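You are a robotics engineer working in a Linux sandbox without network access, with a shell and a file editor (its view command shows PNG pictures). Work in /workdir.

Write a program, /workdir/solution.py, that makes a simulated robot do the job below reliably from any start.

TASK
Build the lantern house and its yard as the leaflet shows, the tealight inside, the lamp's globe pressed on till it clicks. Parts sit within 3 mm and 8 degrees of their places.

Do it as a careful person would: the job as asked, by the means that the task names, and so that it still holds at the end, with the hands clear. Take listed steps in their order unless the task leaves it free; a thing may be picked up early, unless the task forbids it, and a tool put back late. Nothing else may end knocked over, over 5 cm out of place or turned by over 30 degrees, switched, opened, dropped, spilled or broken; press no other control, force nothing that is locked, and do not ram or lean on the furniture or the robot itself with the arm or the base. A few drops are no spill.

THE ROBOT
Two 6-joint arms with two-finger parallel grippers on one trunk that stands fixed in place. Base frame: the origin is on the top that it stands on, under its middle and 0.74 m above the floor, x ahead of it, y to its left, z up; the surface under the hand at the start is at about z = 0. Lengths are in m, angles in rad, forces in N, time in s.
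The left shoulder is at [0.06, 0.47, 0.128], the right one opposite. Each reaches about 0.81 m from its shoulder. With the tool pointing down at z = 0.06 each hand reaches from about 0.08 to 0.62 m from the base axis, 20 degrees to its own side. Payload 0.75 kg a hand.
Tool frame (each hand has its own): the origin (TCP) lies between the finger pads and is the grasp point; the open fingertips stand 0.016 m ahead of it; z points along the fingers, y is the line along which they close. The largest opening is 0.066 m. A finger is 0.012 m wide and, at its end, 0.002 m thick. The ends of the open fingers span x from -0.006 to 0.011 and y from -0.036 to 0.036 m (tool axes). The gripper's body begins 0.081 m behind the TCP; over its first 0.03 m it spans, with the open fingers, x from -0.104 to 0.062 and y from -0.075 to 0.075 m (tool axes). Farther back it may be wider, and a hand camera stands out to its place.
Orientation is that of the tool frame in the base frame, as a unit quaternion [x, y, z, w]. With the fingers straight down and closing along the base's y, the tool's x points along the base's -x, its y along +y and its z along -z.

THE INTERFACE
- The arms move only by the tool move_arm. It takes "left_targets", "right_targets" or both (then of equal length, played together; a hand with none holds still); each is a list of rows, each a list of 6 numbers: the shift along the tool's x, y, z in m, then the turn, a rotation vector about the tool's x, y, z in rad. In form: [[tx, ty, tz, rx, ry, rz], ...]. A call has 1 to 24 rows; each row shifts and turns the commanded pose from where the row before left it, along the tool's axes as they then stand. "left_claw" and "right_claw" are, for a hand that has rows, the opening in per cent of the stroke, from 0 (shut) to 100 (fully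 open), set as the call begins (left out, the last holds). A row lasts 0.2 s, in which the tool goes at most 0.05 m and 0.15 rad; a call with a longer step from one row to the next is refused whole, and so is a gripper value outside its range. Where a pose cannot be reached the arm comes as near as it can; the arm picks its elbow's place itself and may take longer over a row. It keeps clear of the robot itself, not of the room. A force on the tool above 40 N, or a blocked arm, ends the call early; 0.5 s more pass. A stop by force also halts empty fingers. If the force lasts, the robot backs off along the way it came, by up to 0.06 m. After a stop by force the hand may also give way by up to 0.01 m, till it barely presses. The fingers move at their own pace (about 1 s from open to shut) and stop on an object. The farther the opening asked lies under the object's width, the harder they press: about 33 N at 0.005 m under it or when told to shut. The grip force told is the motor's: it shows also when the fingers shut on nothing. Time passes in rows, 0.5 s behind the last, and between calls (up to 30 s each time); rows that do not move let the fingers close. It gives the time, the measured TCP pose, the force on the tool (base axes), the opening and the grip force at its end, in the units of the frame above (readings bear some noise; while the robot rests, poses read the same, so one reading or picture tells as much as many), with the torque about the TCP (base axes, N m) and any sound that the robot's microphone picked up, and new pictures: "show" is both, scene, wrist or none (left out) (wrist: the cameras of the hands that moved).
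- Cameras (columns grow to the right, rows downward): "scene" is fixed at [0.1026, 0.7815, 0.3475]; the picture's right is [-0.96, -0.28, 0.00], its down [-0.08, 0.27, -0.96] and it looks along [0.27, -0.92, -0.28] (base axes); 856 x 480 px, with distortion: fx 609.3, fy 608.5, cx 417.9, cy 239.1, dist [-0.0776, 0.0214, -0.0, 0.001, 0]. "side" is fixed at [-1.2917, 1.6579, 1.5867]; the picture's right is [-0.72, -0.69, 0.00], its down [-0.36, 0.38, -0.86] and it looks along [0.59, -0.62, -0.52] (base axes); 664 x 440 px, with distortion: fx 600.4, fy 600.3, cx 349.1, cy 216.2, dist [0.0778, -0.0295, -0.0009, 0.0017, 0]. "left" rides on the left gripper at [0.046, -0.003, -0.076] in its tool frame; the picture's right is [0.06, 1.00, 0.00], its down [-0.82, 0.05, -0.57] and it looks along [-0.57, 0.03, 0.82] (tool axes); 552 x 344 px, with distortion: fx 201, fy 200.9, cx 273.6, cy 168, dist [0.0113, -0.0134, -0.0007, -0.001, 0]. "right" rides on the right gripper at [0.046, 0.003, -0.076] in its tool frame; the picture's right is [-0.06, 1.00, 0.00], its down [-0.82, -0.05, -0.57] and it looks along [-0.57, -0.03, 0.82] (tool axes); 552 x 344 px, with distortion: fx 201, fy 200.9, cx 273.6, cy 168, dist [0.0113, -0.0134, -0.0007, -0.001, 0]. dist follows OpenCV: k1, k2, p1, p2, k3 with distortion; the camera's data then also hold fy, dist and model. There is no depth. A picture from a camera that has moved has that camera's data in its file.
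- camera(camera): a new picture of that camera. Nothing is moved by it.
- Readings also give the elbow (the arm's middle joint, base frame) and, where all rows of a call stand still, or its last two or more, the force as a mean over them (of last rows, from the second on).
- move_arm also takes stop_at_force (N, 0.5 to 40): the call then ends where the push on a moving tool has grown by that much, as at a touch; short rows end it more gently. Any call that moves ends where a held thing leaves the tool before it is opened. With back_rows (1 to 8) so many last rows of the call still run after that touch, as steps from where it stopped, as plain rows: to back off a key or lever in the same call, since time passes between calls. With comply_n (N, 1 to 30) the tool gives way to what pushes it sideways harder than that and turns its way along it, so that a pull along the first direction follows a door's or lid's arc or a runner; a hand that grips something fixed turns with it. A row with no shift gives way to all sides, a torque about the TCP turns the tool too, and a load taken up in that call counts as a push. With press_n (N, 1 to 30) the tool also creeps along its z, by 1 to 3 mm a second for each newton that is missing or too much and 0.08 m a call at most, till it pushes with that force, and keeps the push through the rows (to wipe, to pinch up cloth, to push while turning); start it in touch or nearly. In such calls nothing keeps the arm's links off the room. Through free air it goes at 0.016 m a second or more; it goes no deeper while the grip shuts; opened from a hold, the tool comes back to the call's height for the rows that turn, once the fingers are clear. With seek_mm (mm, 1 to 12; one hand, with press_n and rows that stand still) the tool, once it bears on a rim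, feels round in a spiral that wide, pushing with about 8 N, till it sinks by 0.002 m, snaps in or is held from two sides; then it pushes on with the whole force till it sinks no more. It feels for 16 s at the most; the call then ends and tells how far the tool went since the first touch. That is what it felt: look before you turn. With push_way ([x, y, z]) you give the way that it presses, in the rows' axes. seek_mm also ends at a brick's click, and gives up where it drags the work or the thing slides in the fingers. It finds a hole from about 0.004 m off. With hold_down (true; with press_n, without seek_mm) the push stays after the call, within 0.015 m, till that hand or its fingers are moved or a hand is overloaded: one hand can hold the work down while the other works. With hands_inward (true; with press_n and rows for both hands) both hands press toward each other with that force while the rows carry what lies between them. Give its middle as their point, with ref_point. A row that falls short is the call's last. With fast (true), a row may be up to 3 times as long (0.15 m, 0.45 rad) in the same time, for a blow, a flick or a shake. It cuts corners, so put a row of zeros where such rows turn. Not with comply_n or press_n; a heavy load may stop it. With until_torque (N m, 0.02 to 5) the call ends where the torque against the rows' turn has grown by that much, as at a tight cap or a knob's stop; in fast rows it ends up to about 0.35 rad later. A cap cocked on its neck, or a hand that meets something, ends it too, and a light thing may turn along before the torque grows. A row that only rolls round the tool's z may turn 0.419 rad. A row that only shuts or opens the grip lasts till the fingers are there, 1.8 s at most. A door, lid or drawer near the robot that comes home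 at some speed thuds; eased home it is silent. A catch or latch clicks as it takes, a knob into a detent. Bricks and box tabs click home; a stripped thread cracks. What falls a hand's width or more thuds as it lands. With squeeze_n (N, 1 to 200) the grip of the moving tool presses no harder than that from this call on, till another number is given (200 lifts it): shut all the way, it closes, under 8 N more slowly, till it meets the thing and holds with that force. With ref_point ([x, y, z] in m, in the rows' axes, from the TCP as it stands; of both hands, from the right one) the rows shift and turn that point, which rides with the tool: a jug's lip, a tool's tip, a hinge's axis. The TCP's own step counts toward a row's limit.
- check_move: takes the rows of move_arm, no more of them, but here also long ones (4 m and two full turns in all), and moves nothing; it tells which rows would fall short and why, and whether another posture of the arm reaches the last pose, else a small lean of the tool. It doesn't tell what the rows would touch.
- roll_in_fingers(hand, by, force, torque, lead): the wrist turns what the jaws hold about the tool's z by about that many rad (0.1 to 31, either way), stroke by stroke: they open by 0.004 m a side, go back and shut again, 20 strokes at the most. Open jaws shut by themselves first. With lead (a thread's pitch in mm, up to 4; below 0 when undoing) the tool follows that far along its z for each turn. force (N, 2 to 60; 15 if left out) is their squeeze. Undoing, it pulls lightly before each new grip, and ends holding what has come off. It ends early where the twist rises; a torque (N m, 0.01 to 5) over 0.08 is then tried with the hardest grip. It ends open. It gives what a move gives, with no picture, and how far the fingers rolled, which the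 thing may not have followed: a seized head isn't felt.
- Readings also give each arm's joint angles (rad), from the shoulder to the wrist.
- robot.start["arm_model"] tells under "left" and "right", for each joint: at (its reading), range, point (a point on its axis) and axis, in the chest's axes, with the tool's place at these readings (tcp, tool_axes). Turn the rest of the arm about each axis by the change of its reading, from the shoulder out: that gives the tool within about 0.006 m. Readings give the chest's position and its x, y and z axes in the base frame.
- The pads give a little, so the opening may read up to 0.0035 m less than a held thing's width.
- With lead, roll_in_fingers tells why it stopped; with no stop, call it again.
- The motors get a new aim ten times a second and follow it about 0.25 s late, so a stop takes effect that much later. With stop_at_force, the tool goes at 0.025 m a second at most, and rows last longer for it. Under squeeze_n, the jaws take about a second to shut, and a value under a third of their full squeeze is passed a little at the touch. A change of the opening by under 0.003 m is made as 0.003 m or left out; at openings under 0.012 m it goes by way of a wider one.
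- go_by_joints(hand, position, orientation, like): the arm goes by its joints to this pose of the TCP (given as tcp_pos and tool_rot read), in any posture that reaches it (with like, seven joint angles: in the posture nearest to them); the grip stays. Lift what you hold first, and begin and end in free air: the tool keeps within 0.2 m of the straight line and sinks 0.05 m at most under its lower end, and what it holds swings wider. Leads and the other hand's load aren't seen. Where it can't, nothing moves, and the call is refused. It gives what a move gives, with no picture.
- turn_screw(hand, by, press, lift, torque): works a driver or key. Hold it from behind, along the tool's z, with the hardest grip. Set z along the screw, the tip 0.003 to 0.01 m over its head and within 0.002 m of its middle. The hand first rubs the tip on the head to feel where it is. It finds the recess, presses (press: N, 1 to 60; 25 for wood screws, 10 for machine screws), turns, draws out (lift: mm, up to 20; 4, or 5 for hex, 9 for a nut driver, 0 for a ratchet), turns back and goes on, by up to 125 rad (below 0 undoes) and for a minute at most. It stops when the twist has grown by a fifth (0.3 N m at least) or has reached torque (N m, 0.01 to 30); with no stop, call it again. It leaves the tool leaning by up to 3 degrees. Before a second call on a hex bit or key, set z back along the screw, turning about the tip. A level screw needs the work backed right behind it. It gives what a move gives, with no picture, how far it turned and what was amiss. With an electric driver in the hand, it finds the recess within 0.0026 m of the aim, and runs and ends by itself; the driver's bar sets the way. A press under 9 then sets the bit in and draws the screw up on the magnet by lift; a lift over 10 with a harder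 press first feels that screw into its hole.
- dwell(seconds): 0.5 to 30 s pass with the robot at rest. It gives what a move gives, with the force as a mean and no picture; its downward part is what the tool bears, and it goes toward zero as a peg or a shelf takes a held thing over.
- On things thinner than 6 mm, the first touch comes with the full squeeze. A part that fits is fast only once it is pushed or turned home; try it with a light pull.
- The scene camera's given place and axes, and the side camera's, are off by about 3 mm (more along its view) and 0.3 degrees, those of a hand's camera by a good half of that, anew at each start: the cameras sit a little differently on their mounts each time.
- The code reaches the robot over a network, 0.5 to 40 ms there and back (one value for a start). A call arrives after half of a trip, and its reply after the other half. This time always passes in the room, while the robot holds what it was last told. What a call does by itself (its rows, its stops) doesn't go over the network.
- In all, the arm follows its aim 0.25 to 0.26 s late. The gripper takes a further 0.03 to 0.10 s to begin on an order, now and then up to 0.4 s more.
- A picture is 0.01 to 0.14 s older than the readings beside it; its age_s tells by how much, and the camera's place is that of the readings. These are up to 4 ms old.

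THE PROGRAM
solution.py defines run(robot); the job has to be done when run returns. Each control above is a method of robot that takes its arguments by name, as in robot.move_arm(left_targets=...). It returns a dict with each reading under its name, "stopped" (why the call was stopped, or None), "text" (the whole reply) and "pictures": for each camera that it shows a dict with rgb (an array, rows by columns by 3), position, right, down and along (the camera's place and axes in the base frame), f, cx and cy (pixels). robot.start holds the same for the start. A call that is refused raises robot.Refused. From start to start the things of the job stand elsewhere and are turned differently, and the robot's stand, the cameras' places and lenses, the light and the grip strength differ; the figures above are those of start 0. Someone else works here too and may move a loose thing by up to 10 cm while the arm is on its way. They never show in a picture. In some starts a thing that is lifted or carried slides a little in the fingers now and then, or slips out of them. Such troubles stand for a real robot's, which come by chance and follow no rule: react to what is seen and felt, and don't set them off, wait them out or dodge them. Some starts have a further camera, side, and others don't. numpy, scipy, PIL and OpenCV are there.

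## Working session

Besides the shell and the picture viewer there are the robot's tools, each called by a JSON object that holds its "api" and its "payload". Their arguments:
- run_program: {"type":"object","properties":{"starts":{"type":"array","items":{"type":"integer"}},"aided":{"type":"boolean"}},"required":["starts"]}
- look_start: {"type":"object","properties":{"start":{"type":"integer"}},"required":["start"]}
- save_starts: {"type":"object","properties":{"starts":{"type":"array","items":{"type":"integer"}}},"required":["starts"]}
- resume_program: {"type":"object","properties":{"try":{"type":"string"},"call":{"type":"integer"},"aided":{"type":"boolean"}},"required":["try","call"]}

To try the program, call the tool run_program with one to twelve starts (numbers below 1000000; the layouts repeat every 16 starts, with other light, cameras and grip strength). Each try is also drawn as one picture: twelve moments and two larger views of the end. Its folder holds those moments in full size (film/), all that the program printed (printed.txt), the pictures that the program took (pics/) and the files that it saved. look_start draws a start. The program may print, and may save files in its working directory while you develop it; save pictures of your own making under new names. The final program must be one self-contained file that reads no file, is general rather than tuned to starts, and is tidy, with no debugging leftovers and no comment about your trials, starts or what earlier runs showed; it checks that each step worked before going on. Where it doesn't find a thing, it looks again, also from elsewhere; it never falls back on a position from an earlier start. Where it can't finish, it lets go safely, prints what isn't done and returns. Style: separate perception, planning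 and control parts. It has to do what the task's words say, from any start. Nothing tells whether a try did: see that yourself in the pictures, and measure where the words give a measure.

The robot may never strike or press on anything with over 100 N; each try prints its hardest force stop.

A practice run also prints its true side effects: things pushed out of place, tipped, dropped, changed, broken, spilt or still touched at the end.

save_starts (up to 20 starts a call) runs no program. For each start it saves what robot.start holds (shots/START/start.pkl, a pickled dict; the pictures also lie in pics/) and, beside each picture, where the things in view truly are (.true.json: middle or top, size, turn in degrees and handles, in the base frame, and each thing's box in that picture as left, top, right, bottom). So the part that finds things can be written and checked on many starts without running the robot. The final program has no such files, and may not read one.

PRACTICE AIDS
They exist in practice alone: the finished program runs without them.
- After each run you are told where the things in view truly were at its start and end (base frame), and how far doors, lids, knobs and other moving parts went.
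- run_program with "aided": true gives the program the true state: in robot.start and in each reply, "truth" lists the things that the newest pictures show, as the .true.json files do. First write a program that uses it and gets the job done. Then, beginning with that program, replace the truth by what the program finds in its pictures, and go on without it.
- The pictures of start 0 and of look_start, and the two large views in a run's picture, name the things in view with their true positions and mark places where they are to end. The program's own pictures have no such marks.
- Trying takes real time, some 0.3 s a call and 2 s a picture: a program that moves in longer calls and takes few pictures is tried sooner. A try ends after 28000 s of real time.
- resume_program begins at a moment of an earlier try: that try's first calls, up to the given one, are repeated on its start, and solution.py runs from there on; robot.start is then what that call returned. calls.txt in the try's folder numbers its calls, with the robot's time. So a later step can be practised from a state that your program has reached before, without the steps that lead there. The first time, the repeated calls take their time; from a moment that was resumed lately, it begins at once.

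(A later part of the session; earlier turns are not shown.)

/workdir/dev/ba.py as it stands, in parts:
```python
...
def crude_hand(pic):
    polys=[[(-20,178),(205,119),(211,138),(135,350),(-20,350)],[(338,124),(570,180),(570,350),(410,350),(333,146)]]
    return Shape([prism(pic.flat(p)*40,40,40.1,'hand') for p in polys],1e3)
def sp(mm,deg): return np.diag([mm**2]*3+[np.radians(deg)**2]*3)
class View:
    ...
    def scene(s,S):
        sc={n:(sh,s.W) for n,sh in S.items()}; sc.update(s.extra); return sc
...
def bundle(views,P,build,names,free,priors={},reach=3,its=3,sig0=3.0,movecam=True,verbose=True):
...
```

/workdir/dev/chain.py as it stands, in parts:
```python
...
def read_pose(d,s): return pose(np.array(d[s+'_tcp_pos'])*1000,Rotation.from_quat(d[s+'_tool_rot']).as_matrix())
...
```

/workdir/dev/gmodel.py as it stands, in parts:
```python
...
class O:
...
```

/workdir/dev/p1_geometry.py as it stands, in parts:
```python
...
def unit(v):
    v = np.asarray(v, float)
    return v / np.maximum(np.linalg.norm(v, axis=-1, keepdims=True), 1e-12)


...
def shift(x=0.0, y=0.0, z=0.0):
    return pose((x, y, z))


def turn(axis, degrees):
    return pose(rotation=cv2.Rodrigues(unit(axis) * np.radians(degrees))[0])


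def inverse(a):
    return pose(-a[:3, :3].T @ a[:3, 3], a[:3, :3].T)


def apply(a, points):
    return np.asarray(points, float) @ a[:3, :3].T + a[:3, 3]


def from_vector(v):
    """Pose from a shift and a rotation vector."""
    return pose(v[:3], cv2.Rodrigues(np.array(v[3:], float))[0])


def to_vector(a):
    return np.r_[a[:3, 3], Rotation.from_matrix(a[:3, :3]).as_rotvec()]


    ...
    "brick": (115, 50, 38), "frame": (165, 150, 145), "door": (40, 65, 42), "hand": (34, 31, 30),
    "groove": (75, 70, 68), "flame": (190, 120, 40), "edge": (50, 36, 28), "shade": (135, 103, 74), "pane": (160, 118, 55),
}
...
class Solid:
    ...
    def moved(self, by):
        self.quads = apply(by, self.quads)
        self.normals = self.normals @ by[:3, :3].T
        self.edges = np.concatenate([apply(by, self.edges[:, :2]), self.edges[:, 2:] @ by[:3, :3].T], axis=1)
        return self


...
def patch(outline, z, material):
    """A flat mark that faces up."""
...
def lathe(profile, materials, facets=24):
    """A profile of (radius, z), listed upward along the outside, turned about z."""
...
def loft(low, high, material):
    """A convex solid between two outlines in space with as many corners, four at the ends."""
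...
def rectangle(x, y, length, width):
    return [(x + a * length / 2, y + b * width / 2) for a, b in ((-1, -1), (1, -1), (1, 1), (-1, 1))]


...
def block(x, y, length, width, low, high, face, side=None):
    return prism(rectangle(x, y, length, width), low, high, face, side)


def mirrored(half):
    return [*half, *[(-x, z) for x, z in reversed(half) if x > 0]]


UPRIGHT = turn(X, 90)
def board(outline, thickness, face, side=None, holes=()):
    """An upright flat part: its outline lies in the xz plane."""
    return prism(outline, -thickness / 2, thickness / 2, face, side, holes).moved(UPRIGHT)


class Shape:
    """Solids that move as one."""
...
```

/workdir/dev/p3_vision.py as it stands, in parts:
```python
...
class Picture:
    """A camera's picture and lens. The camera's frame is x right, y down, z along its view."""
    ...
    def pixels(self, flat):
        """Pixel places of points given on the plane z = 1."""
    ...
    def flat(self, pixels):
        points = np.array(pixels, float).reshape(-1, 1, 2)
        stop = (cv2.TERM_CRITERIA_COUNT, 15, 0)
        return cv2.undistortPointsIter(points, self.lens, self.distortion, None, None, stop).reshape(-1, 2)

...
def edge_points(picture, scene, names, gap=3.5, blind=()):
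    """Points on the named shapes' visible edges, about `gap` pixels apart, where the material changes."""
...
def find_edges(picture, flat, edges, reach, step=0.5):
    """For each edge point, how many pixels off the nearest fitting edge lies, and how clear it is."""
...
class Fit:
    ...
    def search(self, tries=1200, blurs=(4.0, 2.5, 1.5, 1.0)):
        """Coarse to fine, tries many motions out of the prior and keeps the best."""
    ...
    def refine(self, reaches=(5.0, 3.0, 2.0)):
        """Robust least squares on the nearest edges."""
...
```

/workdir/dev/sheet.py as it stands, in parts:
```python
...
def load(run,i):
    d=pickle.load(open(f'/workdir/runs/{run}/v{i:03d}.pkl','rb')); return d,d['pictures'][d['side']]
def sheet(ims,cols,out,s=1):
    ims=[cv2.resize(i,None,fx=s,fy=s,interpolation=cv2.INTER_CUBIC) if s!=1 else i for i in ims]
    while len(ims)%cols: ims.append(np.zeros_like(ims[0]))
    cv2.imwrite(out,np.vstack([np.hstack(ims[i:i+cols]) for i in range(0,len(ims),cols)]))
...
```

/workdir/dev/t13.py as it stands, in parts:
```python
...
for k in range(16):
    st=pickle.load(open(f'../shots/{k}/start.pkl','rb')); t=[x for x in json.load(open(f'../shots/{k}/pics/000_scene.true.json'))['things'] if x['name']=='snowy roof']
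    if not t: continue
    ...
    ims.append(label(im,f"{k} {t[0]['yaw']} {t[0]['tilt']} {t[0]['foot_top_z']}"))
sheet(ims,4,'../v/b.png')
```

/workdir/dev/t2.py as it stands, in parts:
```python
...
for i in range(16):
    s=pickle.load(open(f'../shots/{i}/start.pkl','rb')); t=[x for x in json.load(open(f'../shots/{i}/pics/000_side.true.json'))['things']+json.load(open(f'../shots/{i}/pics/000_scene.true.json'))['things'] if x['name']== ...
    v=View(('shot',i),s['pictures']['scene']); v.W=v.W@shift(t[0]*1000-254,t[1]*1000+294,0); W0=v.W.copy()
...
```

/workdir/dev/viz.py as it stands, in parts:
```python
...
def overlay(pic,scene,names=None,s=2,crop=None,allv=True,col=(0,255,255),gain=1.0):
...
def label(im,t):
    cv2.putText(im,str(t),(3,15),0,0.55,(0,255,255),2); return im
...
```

View /workdir/v/a.png

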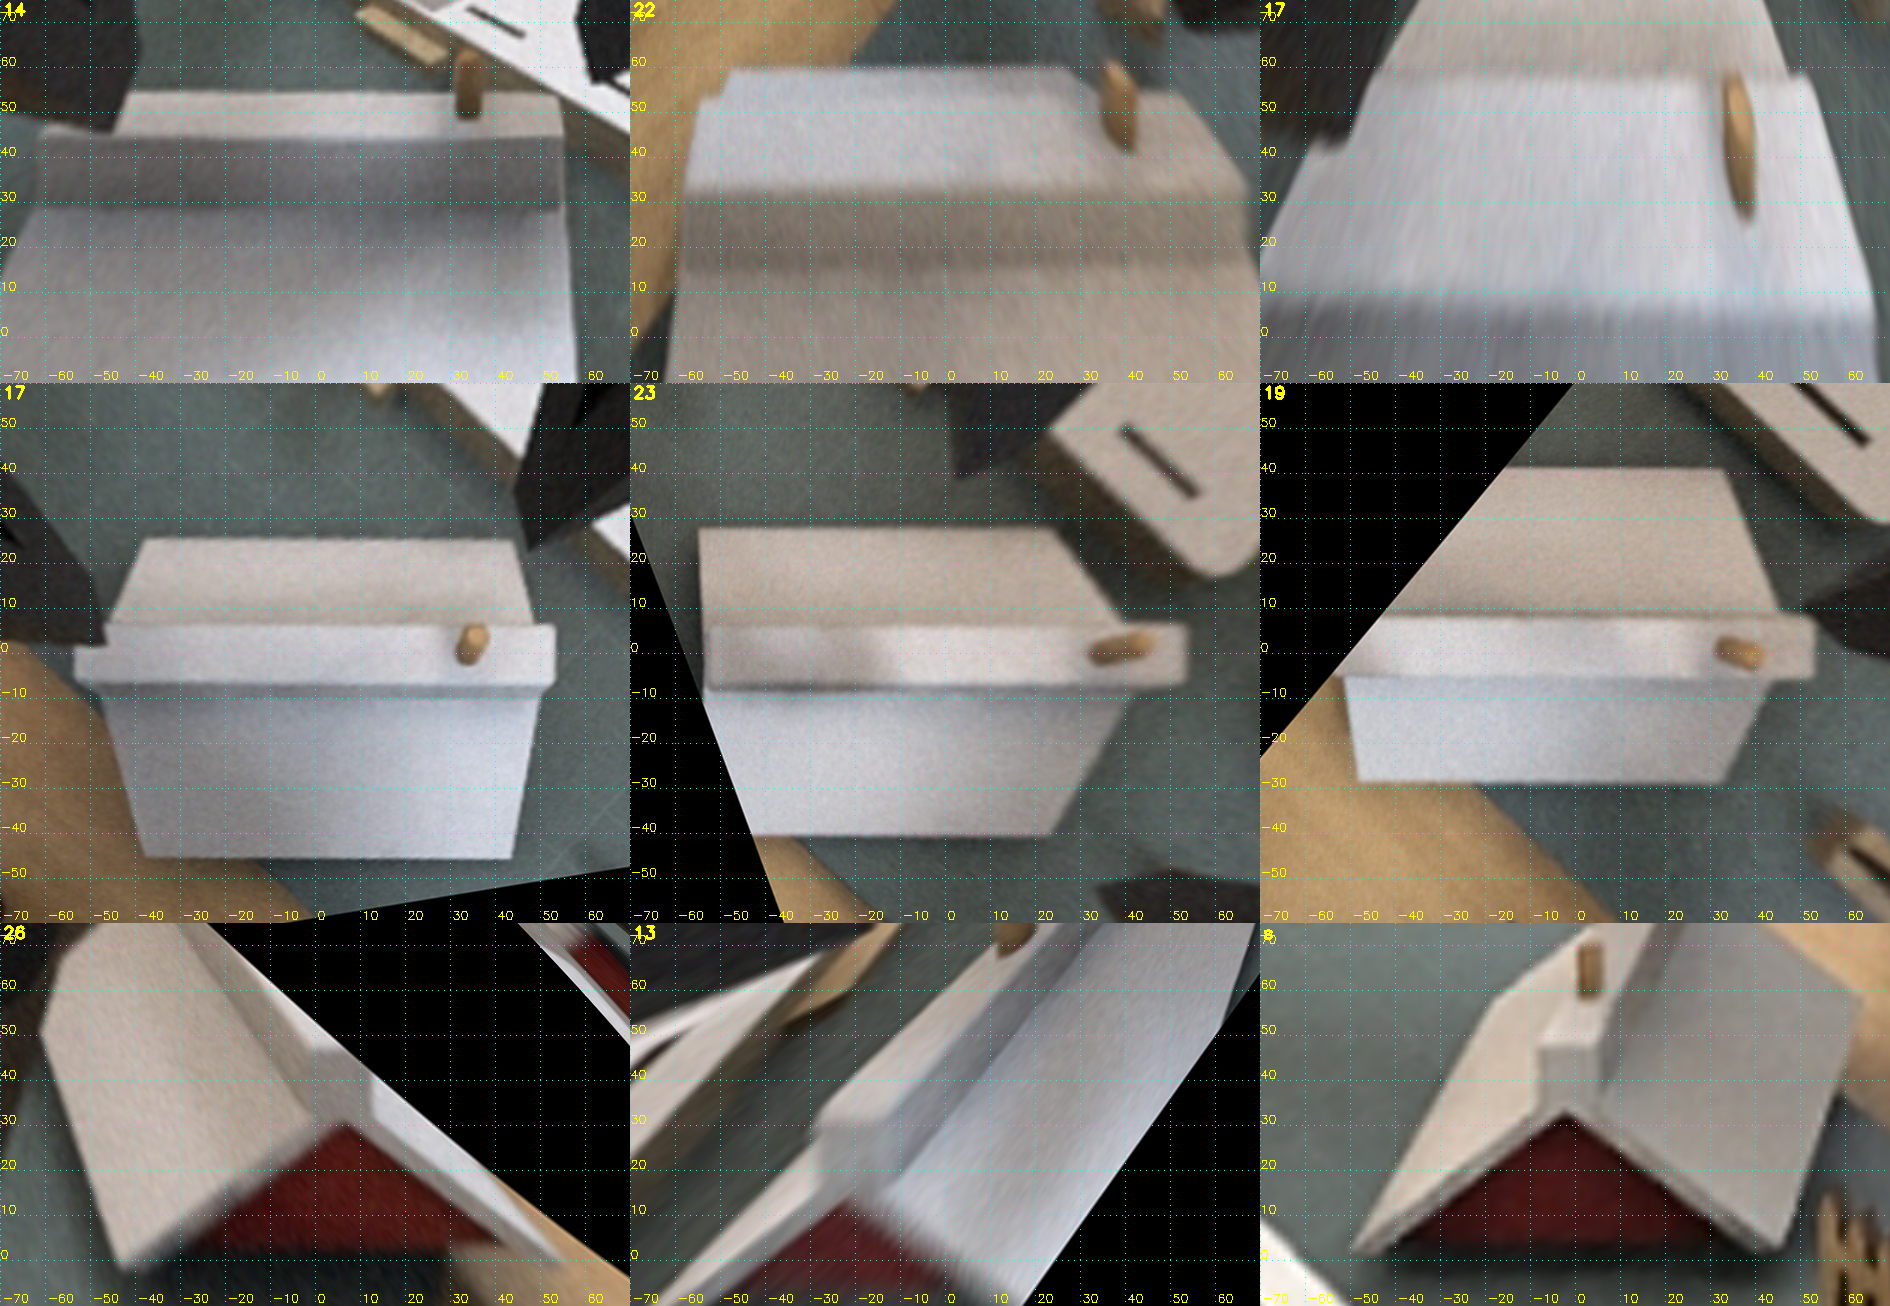

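View /workdir/v/b.png

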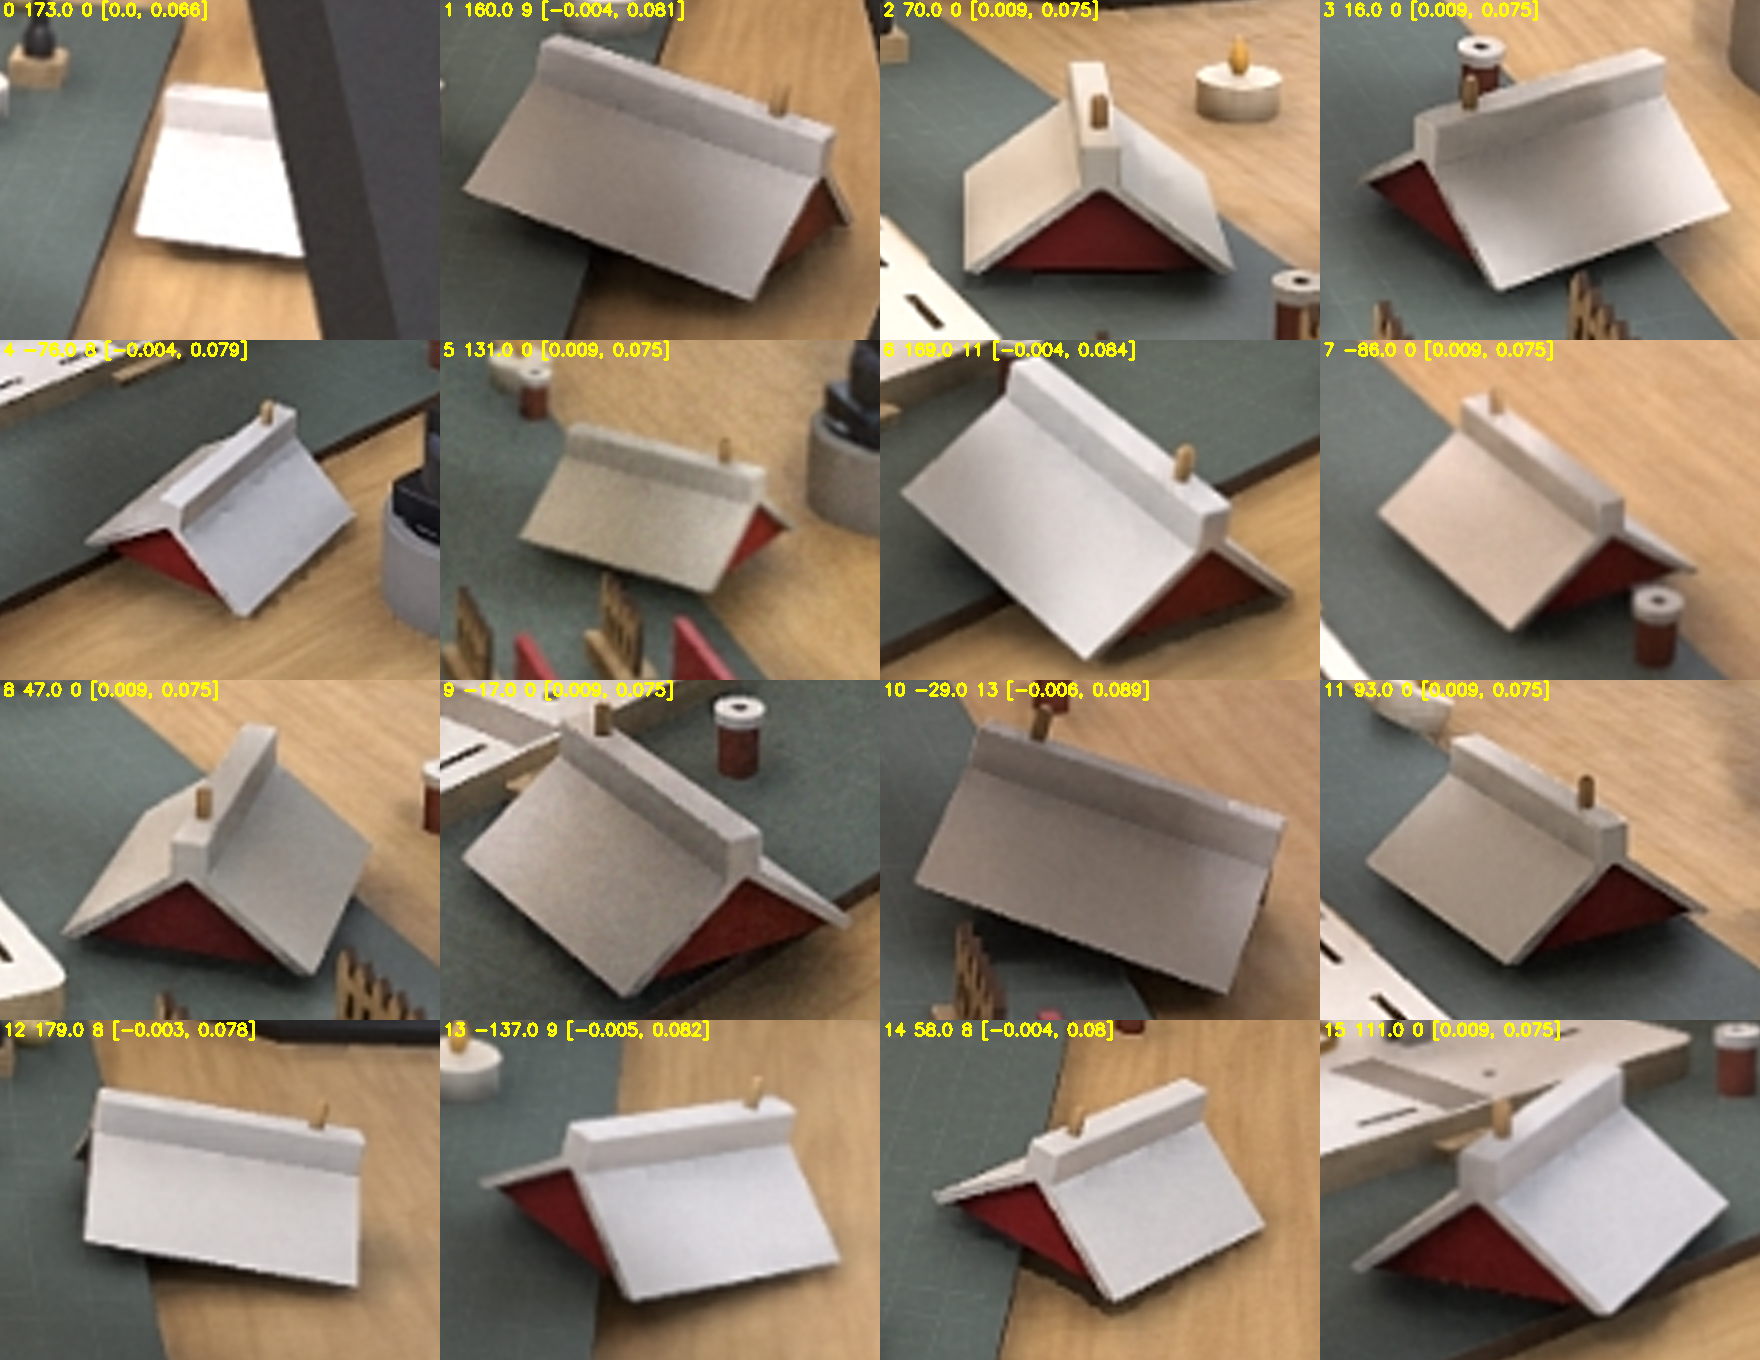

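```bash
cd /workdir/dev; cat > t14.py <<'E'
from ba import *
import gmodel
from gmodel import O
W=pickle.load(open('W.pkl','rb')); K=gmodel.build(gmodel.P)
def roof(p):
    sec=[(0,p.az),(p.uy,p.uz),(p.ey,p.ez),(p.bw,p.bz),(p.bw,p.tz)]
    so=[board(mirrored(sec),p.L,'snow').moved(turn(Z,90))]
    gw=p.uy*(p.az-p.gz)/(p.az-p.uz)
    so+=[board([(-gw,p.gz),(gw,p.gz),(0,p.az)],2*p.gx,'red').moved(turn(Z,90))]
    so+=[lathe([(p.pr,p.tz),(p.pr,p.pz-p.pc),(p.pr-p.pc,p.pz),(0,p.pz)],'peg',12).moved(shift(p.px))]
    return [s.moved(shift(p.x,p.y,9)@turn(Z,p.yaw)) for s in so]
def tea(p): return [lathe([(0,0),(p.tr,0),(p.tr,p.th),(p.f0,p.th),(p.f1,p.th+p.fh),(p.f2,p.th+p.fi),(0.3,35)],['snow','snow','snow','flame','flame','flame']).moved(shift(p.tx,p.ty,9))]
def chim(p): return [lathe([(0,0),(p.cr,0),(p.cr,p.ch),(p.cq,p.ch),(p.cq,p.ct),(p.ci,p.ct),(p.ci,p.ct-6),(0,p.ct-6)],['brick','brick','snow','snow','snow','hole','hole']).moved(shift(p.cx,p.cy,0))]
def tri(obs):
    A=np.zeros((3,3)); b=np.zeros(3)
    for i,u in obs:
        pic=Picture(load('005_start8',i)[1]); C=inverse(W['005_start8',i]); d=unit(C[:3,:3]@np.r_[pic.flat([u])[0],1]); M=np.eye(3)-np.outer(d,d); A+=M; b+=M@C[:3,3]
    return np.linalg.solve(A,b)
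c=tri([(13,(152,81)),(17,(107,31)),(22,(427,77))]); print(c)
P=dict(az=34,uy=44.5,uz=2.7,ey=47,ez=6,bw=7,bz=37,tz=53,L=108,gz=8,gx=50,pr=3,pz=66,pc=1.5,px=34,x=250,y=42,yaw=47,
 tr=19,th=17,f0=2,f1=4,fh=6,f2=3,fi=12,tx=225,ty=-197,cr=7.5,ch=c[2]-4,cq=9,ct=c[2],ci=3,cx=c[0],cy=c[1])
def build(P):
    p=O(P); S=dict(K); S.update(roof=Shape(roof(p)),tea=Shape(tea(p)),chim=Shape(chim(p))); return S
views=[]
for i in range(13,28):
    v=View(('005_start8',i),load('005_start8',i)[1],W['005_start8',i]); v.extra={'hand':(crude_hand(v.pic),np.eye(4))}; views.append(v)
st=pickle.load(open('../shots/8/start.pkl','rb')); views.append(View(('shot',8),st['pictures']['scene'],W['shot',8]))
names=['plate','holders','walls','cleats','fences','roof','tea','chim']
for r in (5,3,2): bundle(views,P,build,names,list(P),reach=r,its=3,verbose=r==2)
S=build(P)
ims=[]
for v in views:
    if v.key[1] in (13,14,17,18,22,26,21,8):
        c=v.pic.pixels((lambda a:a[:2]/a[2])(apply(v.W,(250,42,40)))); x0=int(np.clip(c[0]-150,0,v.pic.width-300)); y0=int(max(c[1]-75,0))
        ims.append(label(overlay(v.pic,v.scene(S),['roof','tea','chim'],s=3,crop=(x0,y0,x0+300,y0+140)),v.key[1]))
sheet(ims,2,'../v/a.png')
E
sed -i 's/"groove": (75, 70, 68),/"groove": (75, 70, 68), "peg": (140, 95, 55),/' p1_geometry.py; python3 t14.py
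```

```text
[124.08645028   1.30541479  23.0673962 ]
it 0 n 12118 mad 0.207 maxstep 0.25
it 1 n 12122 mad 0.202 maxstep 0.42
it 2 n 12053 mad 0.199 maxstep 0.47
az=38.44 uy=29.22(~1.1) uz=16.70(~0.8) ey=47.11 ez=7.82 bw=6.42 bz=39.37 tz=53.23 L=108.06 gz=6.71(~0.3) gx=49.34 pr=2.90 pz=66.73(~0.6) pc=2.34(~0.6) px=34.25 x=250.28 y=41.61 yaw=47.22 tr=18.48 th=17.55(~0.2) f0=2.24(~0.5) f1=4.27 fh=3.91(~0.4) f2=3.22(~0.3) fi=11.66(~1.1) tx=225.21 ty=-197.25 cr=8.12 ch=21.59 cq=9.39 ct=26.83 ci=3.14 cx=125.46 cy=2.64
```

View /workdir/v/a.png

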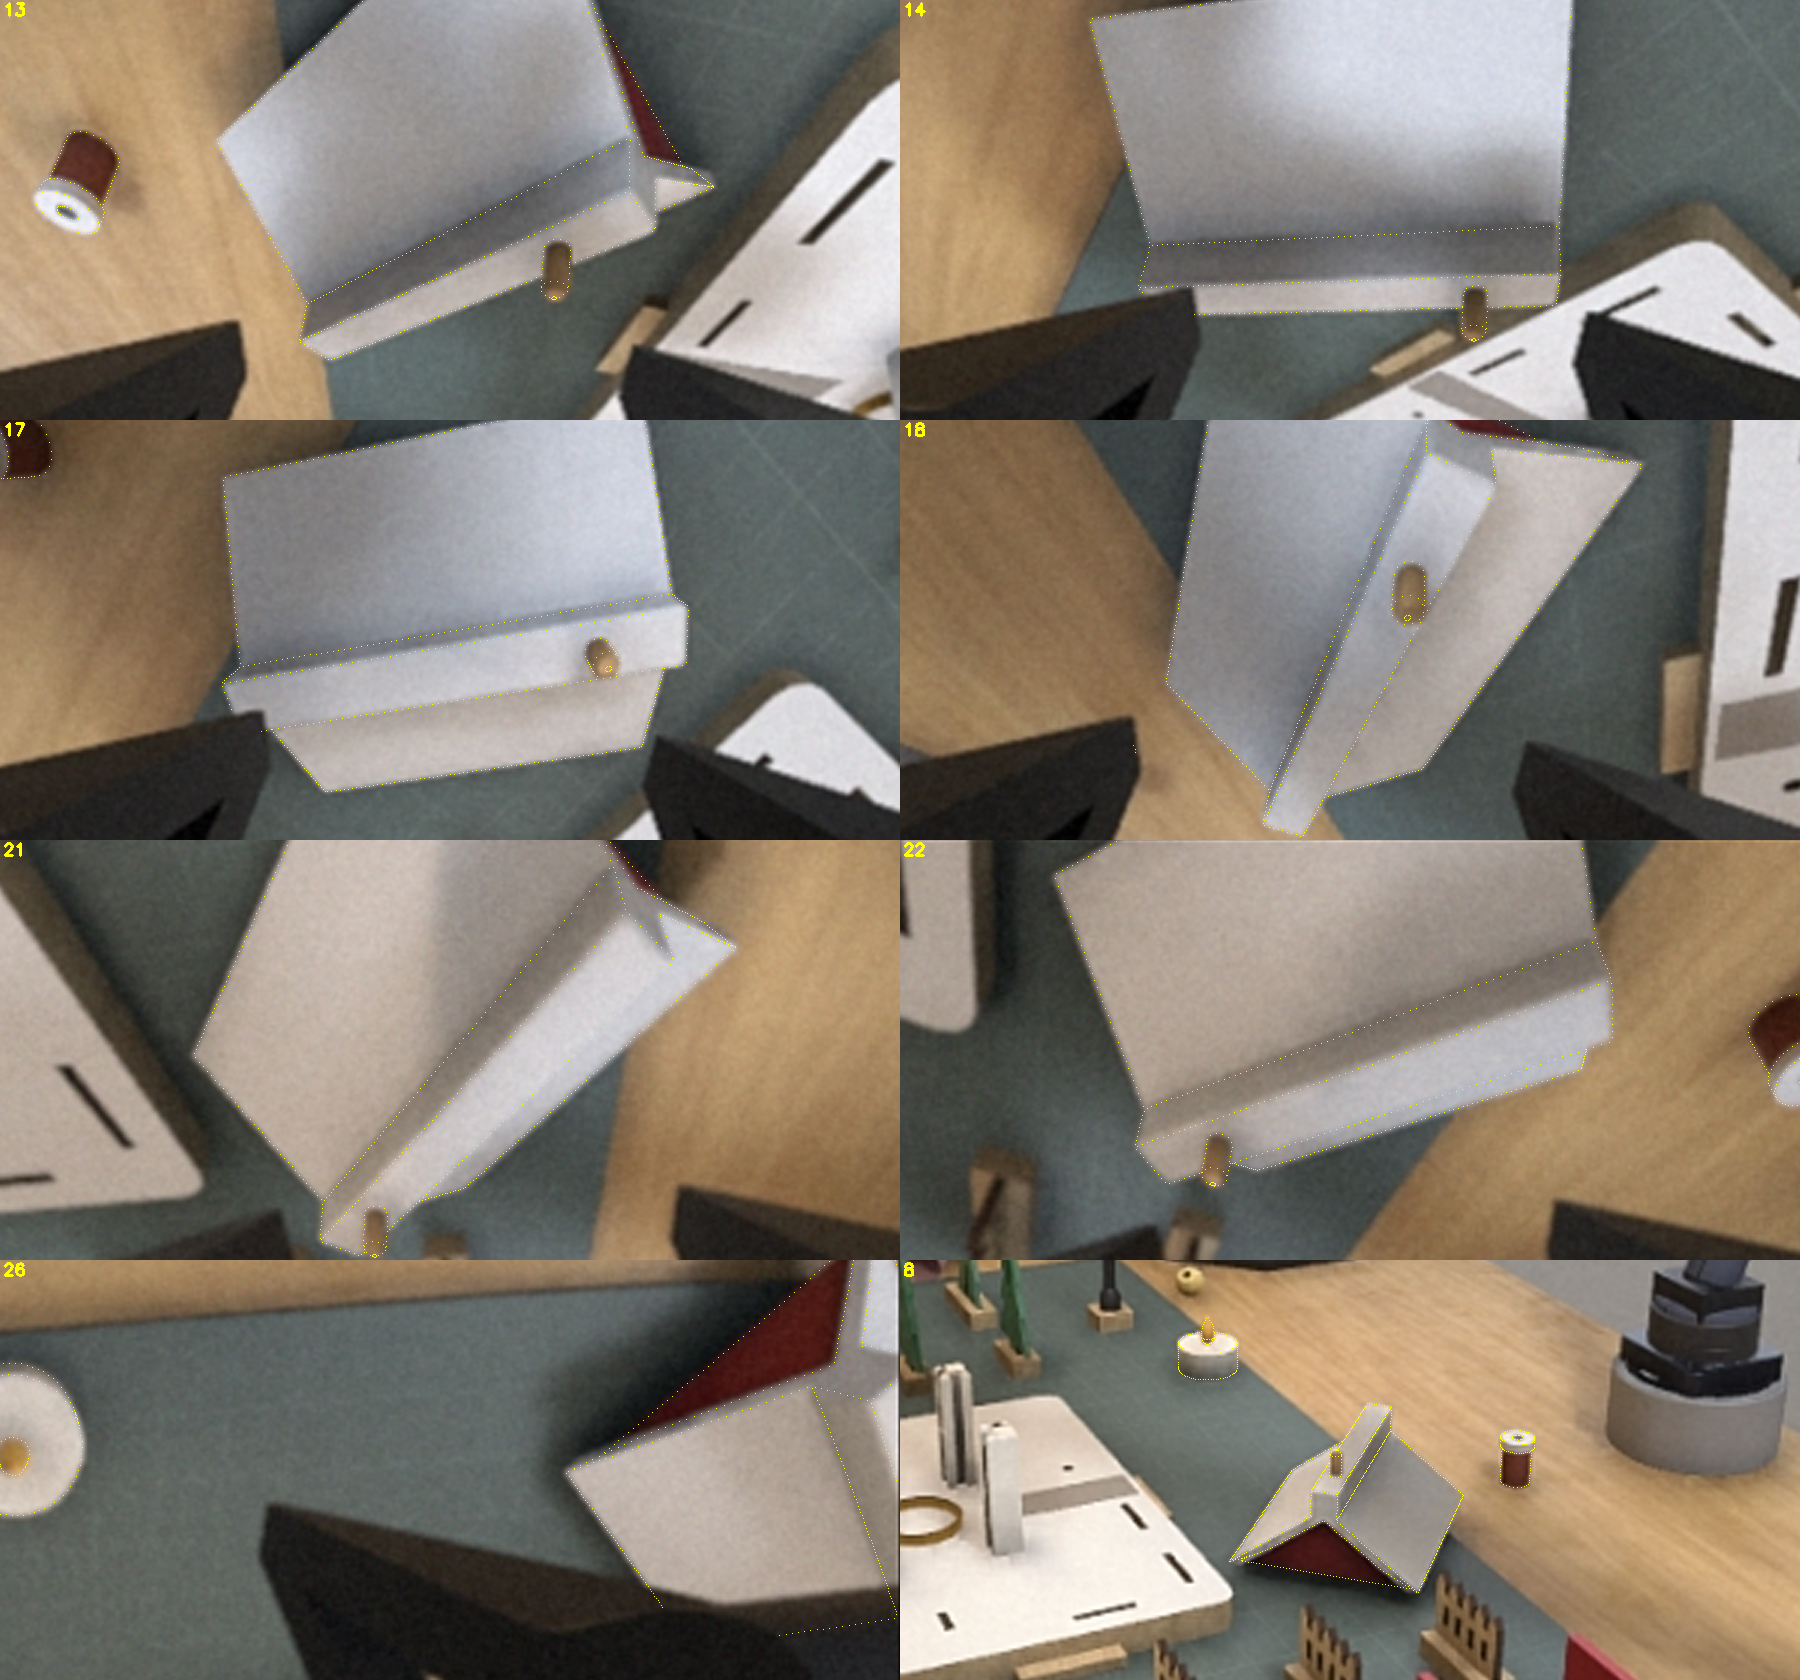

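```bash
cd /workdir/dev; cat > t15.py <<'E'
from ba import *
import gmodel
from gmodel import O
W=pickle.load(open('W.pkl','rb')); K=gmodel.build(gmodel.P); g=O(gmodel.P)
def build(P):
    p=O(P); S=dict(K); so=[]
    for a in (-1,1):
        for b in (-1,1):
            x,y=p.hx+a*p.hl,p.hy+b*p.hw
            so.append(block(x+a*p.o,y+b*p.o,p.ps,p.ps,0,p.ph,'snow','post'))
            so.append(patch(rectangle(0,p.ph/2,p.gw,p.ph),0,'groove').moved(shift(x,y+b*(p.o-p.ps/2))@turn(Z,0 if b>0 else 180)@UPRIGHT))
            so.append(patch(rectangle(0,p.ph/2,p.gw,p.ph),0,'groove').moved(shift(x+a*(p.o-p.ps/2),y)@turn(Z,-90 if a>0 else 90)@UPRIGHT))
    S['posts']=Shape([s.moved(shift(g.px,g.py,g.pz)) for s in so]); return S
P=dict(hx=32,hy=0,hl=31,hw=39,ps=14,ph=63,gw=5.6,o=0)
views=[]
for (run,i),w in W.items():
    if run=='shot': v=View((run,i),pickle.load(open(f'../shots/{i}/start.pkl','rb'))['pictures']['scene'],w)
    else: v=View((run,i),load(run,i)[1],w); v.extra={'hand':(crude_hand(v.pic),np.eye(4))}
    if np.linalg.norm(inverse(w)[:3,3]-(454,-34,60))<(230 if run!='shot' else 700): views.append(v)
print(len(views))
names=['plate','holders','posts']
for r in (4,3,2): bundle(views,P,build,names,list(P),reach=r,its=2,verbose=r==2)
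S=build(P); ims=[]
views.sort(key=lambda v:np.linalg.norm(inverse(v.W)[:3,3]-(454,-34,60)))
for v in views[:8]:
    c=v.pic.pixels((lambda a:a[:2]/a[2])(apply(v.W,(454,-34,60)))); x0=int(np.clip(c[0]-150,0,v.pic.width-300)); y0=int(max(c[1]-75,0))
    ims.append(label(overlay(v.pic,v.scene(S),['posts'],s=3,crop=(x0,y0,x0+300,y0+150),col=(0,0,255)),v.key))
sheet(ims,2,'../v/a.png')
E
python3 t15.py
cat > t16.py <<'E'
from ba import *; from chain import *
from gmodel import O
from scipy.optimize import least_squares
def finger(p):
    r=lambda x0,x1,t,z:[(x0,0,z),(x1,0,z),(x1,t,z),(x0,t,z)]
    return [loft(r(p.b0,p.b1,p.bt,-50),r(p.t0,p.t1,p.tt,p.tz),'hand')]
def hand(p,w):
    k=[block(18,11,26,24,-62,-40,'hand')]
    so=lambda s:[(lambda a:a)(x) for x in s]
    out={}
    for n,sg in (('f1',1),('f2',-1)):
        r=lambda x0,x1,t,z:[(x0,sg*w/2,z),(x1,sg*w/2,z),(x1,sg*(w/2+t),z),(x0,sg*(w/2+t),z)]
        out[n]=Shape([loft(r(p.b0,p.b1,p.bt,-50),r(p.t0,p.t1,p.tt,p.tz),'hand')],1.0)
    out['hand']=Shape([block(18,sg*(w/2+11),26,23,-62,-42,'hand') for sg in (1,-1)])
    return out
D=[]
for k in range(16):
    st=pickle.load(open(f'../shots/{k}/start.pkl','rb'))
    for s in ('left','right'): D.append(((k,s),st,s))
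for i in range(7,12): D.append(((8,'left'),load('005_start8',i)[0],'left'))
V=[]
for key,d,s in D:
    pic=Picture(d['pictures'][s]); M=inverse(read_pose(d,s))@pic.told
    V.append((key,pic,M,d[s+'_grip_width']*1000))
for s in ('left','right'):
    Ms=np.array([to_vector(M) for key,pic,M,w in V if key[1]==s]); print(s,Ms.mean(0).round(4),Ms.std(0).round(4))
P=dict(b0=-14,b1=28,bt=22,t0=-4,t1=8,tt=2,tz=16); off={v[0]:np.eye(4) for v in V}
for key,pic,M,w in V[:32]:
    W=inverse(M); sc={n:(sh,W) for n,sh in hand(O(P),w).items()}
    f=Fit([(pic,sc,W)],['f1','f2','hand'],sp(2.5,0.2),blind=('hand',)); f.names=['f1','f2']; f.search().refine(); off[key]=f.motion
free=list(P); keys=list(off)
for reach in (6,6,4,4,3,3,2,2):
    n=len(free)+6*len(keys); H=np.zeros((n,n)); g=np.zeros(n); res=[]
    for key,pic,M,w in V:
        W=inverse(M)@off[key]; S=hand(O(P),w); sc={n_:(sh,W) for n_,sh in S.items()}; order=list(sc)
        e=edge_points(pic,sc,['f1','f2'],3.0,('hand',)); pts=apply(W,e['local']); flat=pts[:,:2]/pts[:,2:]
        o,cl=find_edges(pic,flat,e,reach); wt=cl/(1+(o/(0.4*reach))**2)**2/0.5**2
        pw=(np.c_[e['across'],-(e['across']*flat).sum(1)]*pic.f/pts[:,2:])@W[:3,:3]; J=np.zeros((len(pts),n))
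        a=len(free)+6*keys.index(key); J[:,a:a+6]=np.c_[pw,np.cross(e['local'],pw)]
        for j,k in enumerate(free):
            Q=dict(P); Q[k]+=.01; S2=hand(O(Q),w)
            for nm in ('f1','f2'):
                m=e['owner']==order.index(nm); d=((S2[nm].edges[:,:2]-S[nm].edges[:,:2])/.01)[S[nm].edge_of[e['index'][m]]]; t=S[nm].share[e['index'][m]][:,None]
                J[m,j]=((d[:,0]*(1-t)+d[:,1]*t)*pw[m]).sum(1)
        H+=J.T@(J*wt[:,None]); g+=J.T@(wt*o); res.append(o[cl>.5])
    for j,key in enumerate(keys):
        a=len(free)+6*j; pr=np.linalg.inv(sp(2,0.25)); H[a:a+6,a:a+6]+=pr; g[a:a+6]-=pr@to_vector(off[key])
    H[:len(free),:len(free)]+=np.eye(len(free))/9
    d=np.linalg.solve(H,g)
    for j,k in enumerate(free): P[k]+=d[j]
    for j,key in enumerate(keys): off[key]=off[key]@from_vector(d[len(free)+6*j:][:6])
    print(np.median(np.abs(np.concatenate(res))).round(3),{k:round(v,2) for k,v in P.items()})
o=np.array([to_vector(x) for x in off.values()]); o[:,3:]=np.degrees(o[:,3:]); print(o.mean(0).round(2),o.std(0).round(2),np.abs(o).max(0).round(2))
ims=[]
for key,pic,M,w in [V[0],V[3],V[10],V[33],V[34],V[36]]:
    W=inverse(M)@off[key]; ims.append(overlay(pic,{n:(sh,W) for n,sh in hand(O(P),w).items()},s=1.7,crop=(0,90,552,344),gain=1.8,col=(0,0,255)))
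sheet(ims,2,'../v/b.png')
E
python3 t16.py
```

```text
24
it 0 n 17260 mad 0.145 maxstep 0.08
it 1 n 17246 mad 0.134 maxstep 0.05
hx=31.96 hy=-0.08 hl=31.97 hw=39.95 ps=15.04 ph=64.16 gw=5.72 o=0.05
left [ 46.5075  -2.8746 -76.0652  -0.4904  -0.4614   1.4598] [0.1831 0.2436 0.1021 0.0013 0.0011 0.0008]
right [ 46.3869   2.7947 -75.7607  -0.4693  -0.4978   1.5744] [0.3281 0.3791 0.2125 0.0014 0.0013 0.0011]
0.725 {'b0': np.float64(-13.68), 'b1': np.float64(25.83), 'bt': np.float64(26.81), 't0': np.float64(-2.29), 't1': np.float64(9.57), 'tt': np.float64(0.79), 'tz': np.float64(17.73)}
0.336 {'b0': np.float64(-13.66), 'b1': np.float64(24.45), 'bt': np.float64(28.85), 't0': np.float64(-1.67), 't1': np.float64(9.19), 'tt': np.float64(0.45), 'tz': np.float64(20.98)}
0.181 {'b0': np.float64(-13.68), 'b1': np.float64(23.69), 'bt': np.float64(30.81), 't0': np.float64(-1.52), 't1': np.float64(9.14), 'tt': np.float64(0.08), 'tz': np.float64(21.96)}
0.12 {'b0': np.float64(-13.69), 'b1': np.float64(23.33), 'bt': np.float64(31.95), 't0': np.float64(-1.49), 't1': np.float64(9.02), 'tt': np.float64(0.32), 'tz': np.float64(22.21)}
0.116 {'b0': np.float64(-13.69), 'b1': np.float64(23.18), 'bt': np.float64(32.41), 't0': np.float64(-1.5), 't1': np.float64(8.99), 'tt': np.float64(0.46), 'tz': np.float64(22.22)}
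0.11 {'b0': np.float64(-13.7), 'b1': np.float64(23.21), 'bt': np.float64(32.2), 't0': np.float64(-1.5), 't1': np.float64(8.87), 'tt': np.float64(0.94), 'tz': np.float64(22.24)}
0.107 {'b0': np.float64(-13.7), 'b1': np.float64(23.35), 'bt': np.float64(31.64), 't0': np.float64(-1.5), 't1': np.float64(8.78), 'tt': np.float64(1.3), 'tz': np.float64(22.23)}
0.103 {'b0': np.float64(-13.69), 'b1': np.float64(23.4), 'bt': np.float64(31.43), 't0': np.float64(-1.5), 't1': np.float64(8.72), 'tt': np.float64(1.53), 'tz': np.float64(22.23)}
[-0.   -0.44 -5.27  0.13 -0.02  0.06] [1.54 1.27 1.61 0.36 0.19 0.22] [2.8  2.97 9.08 0.8  0.39 0.52]
```

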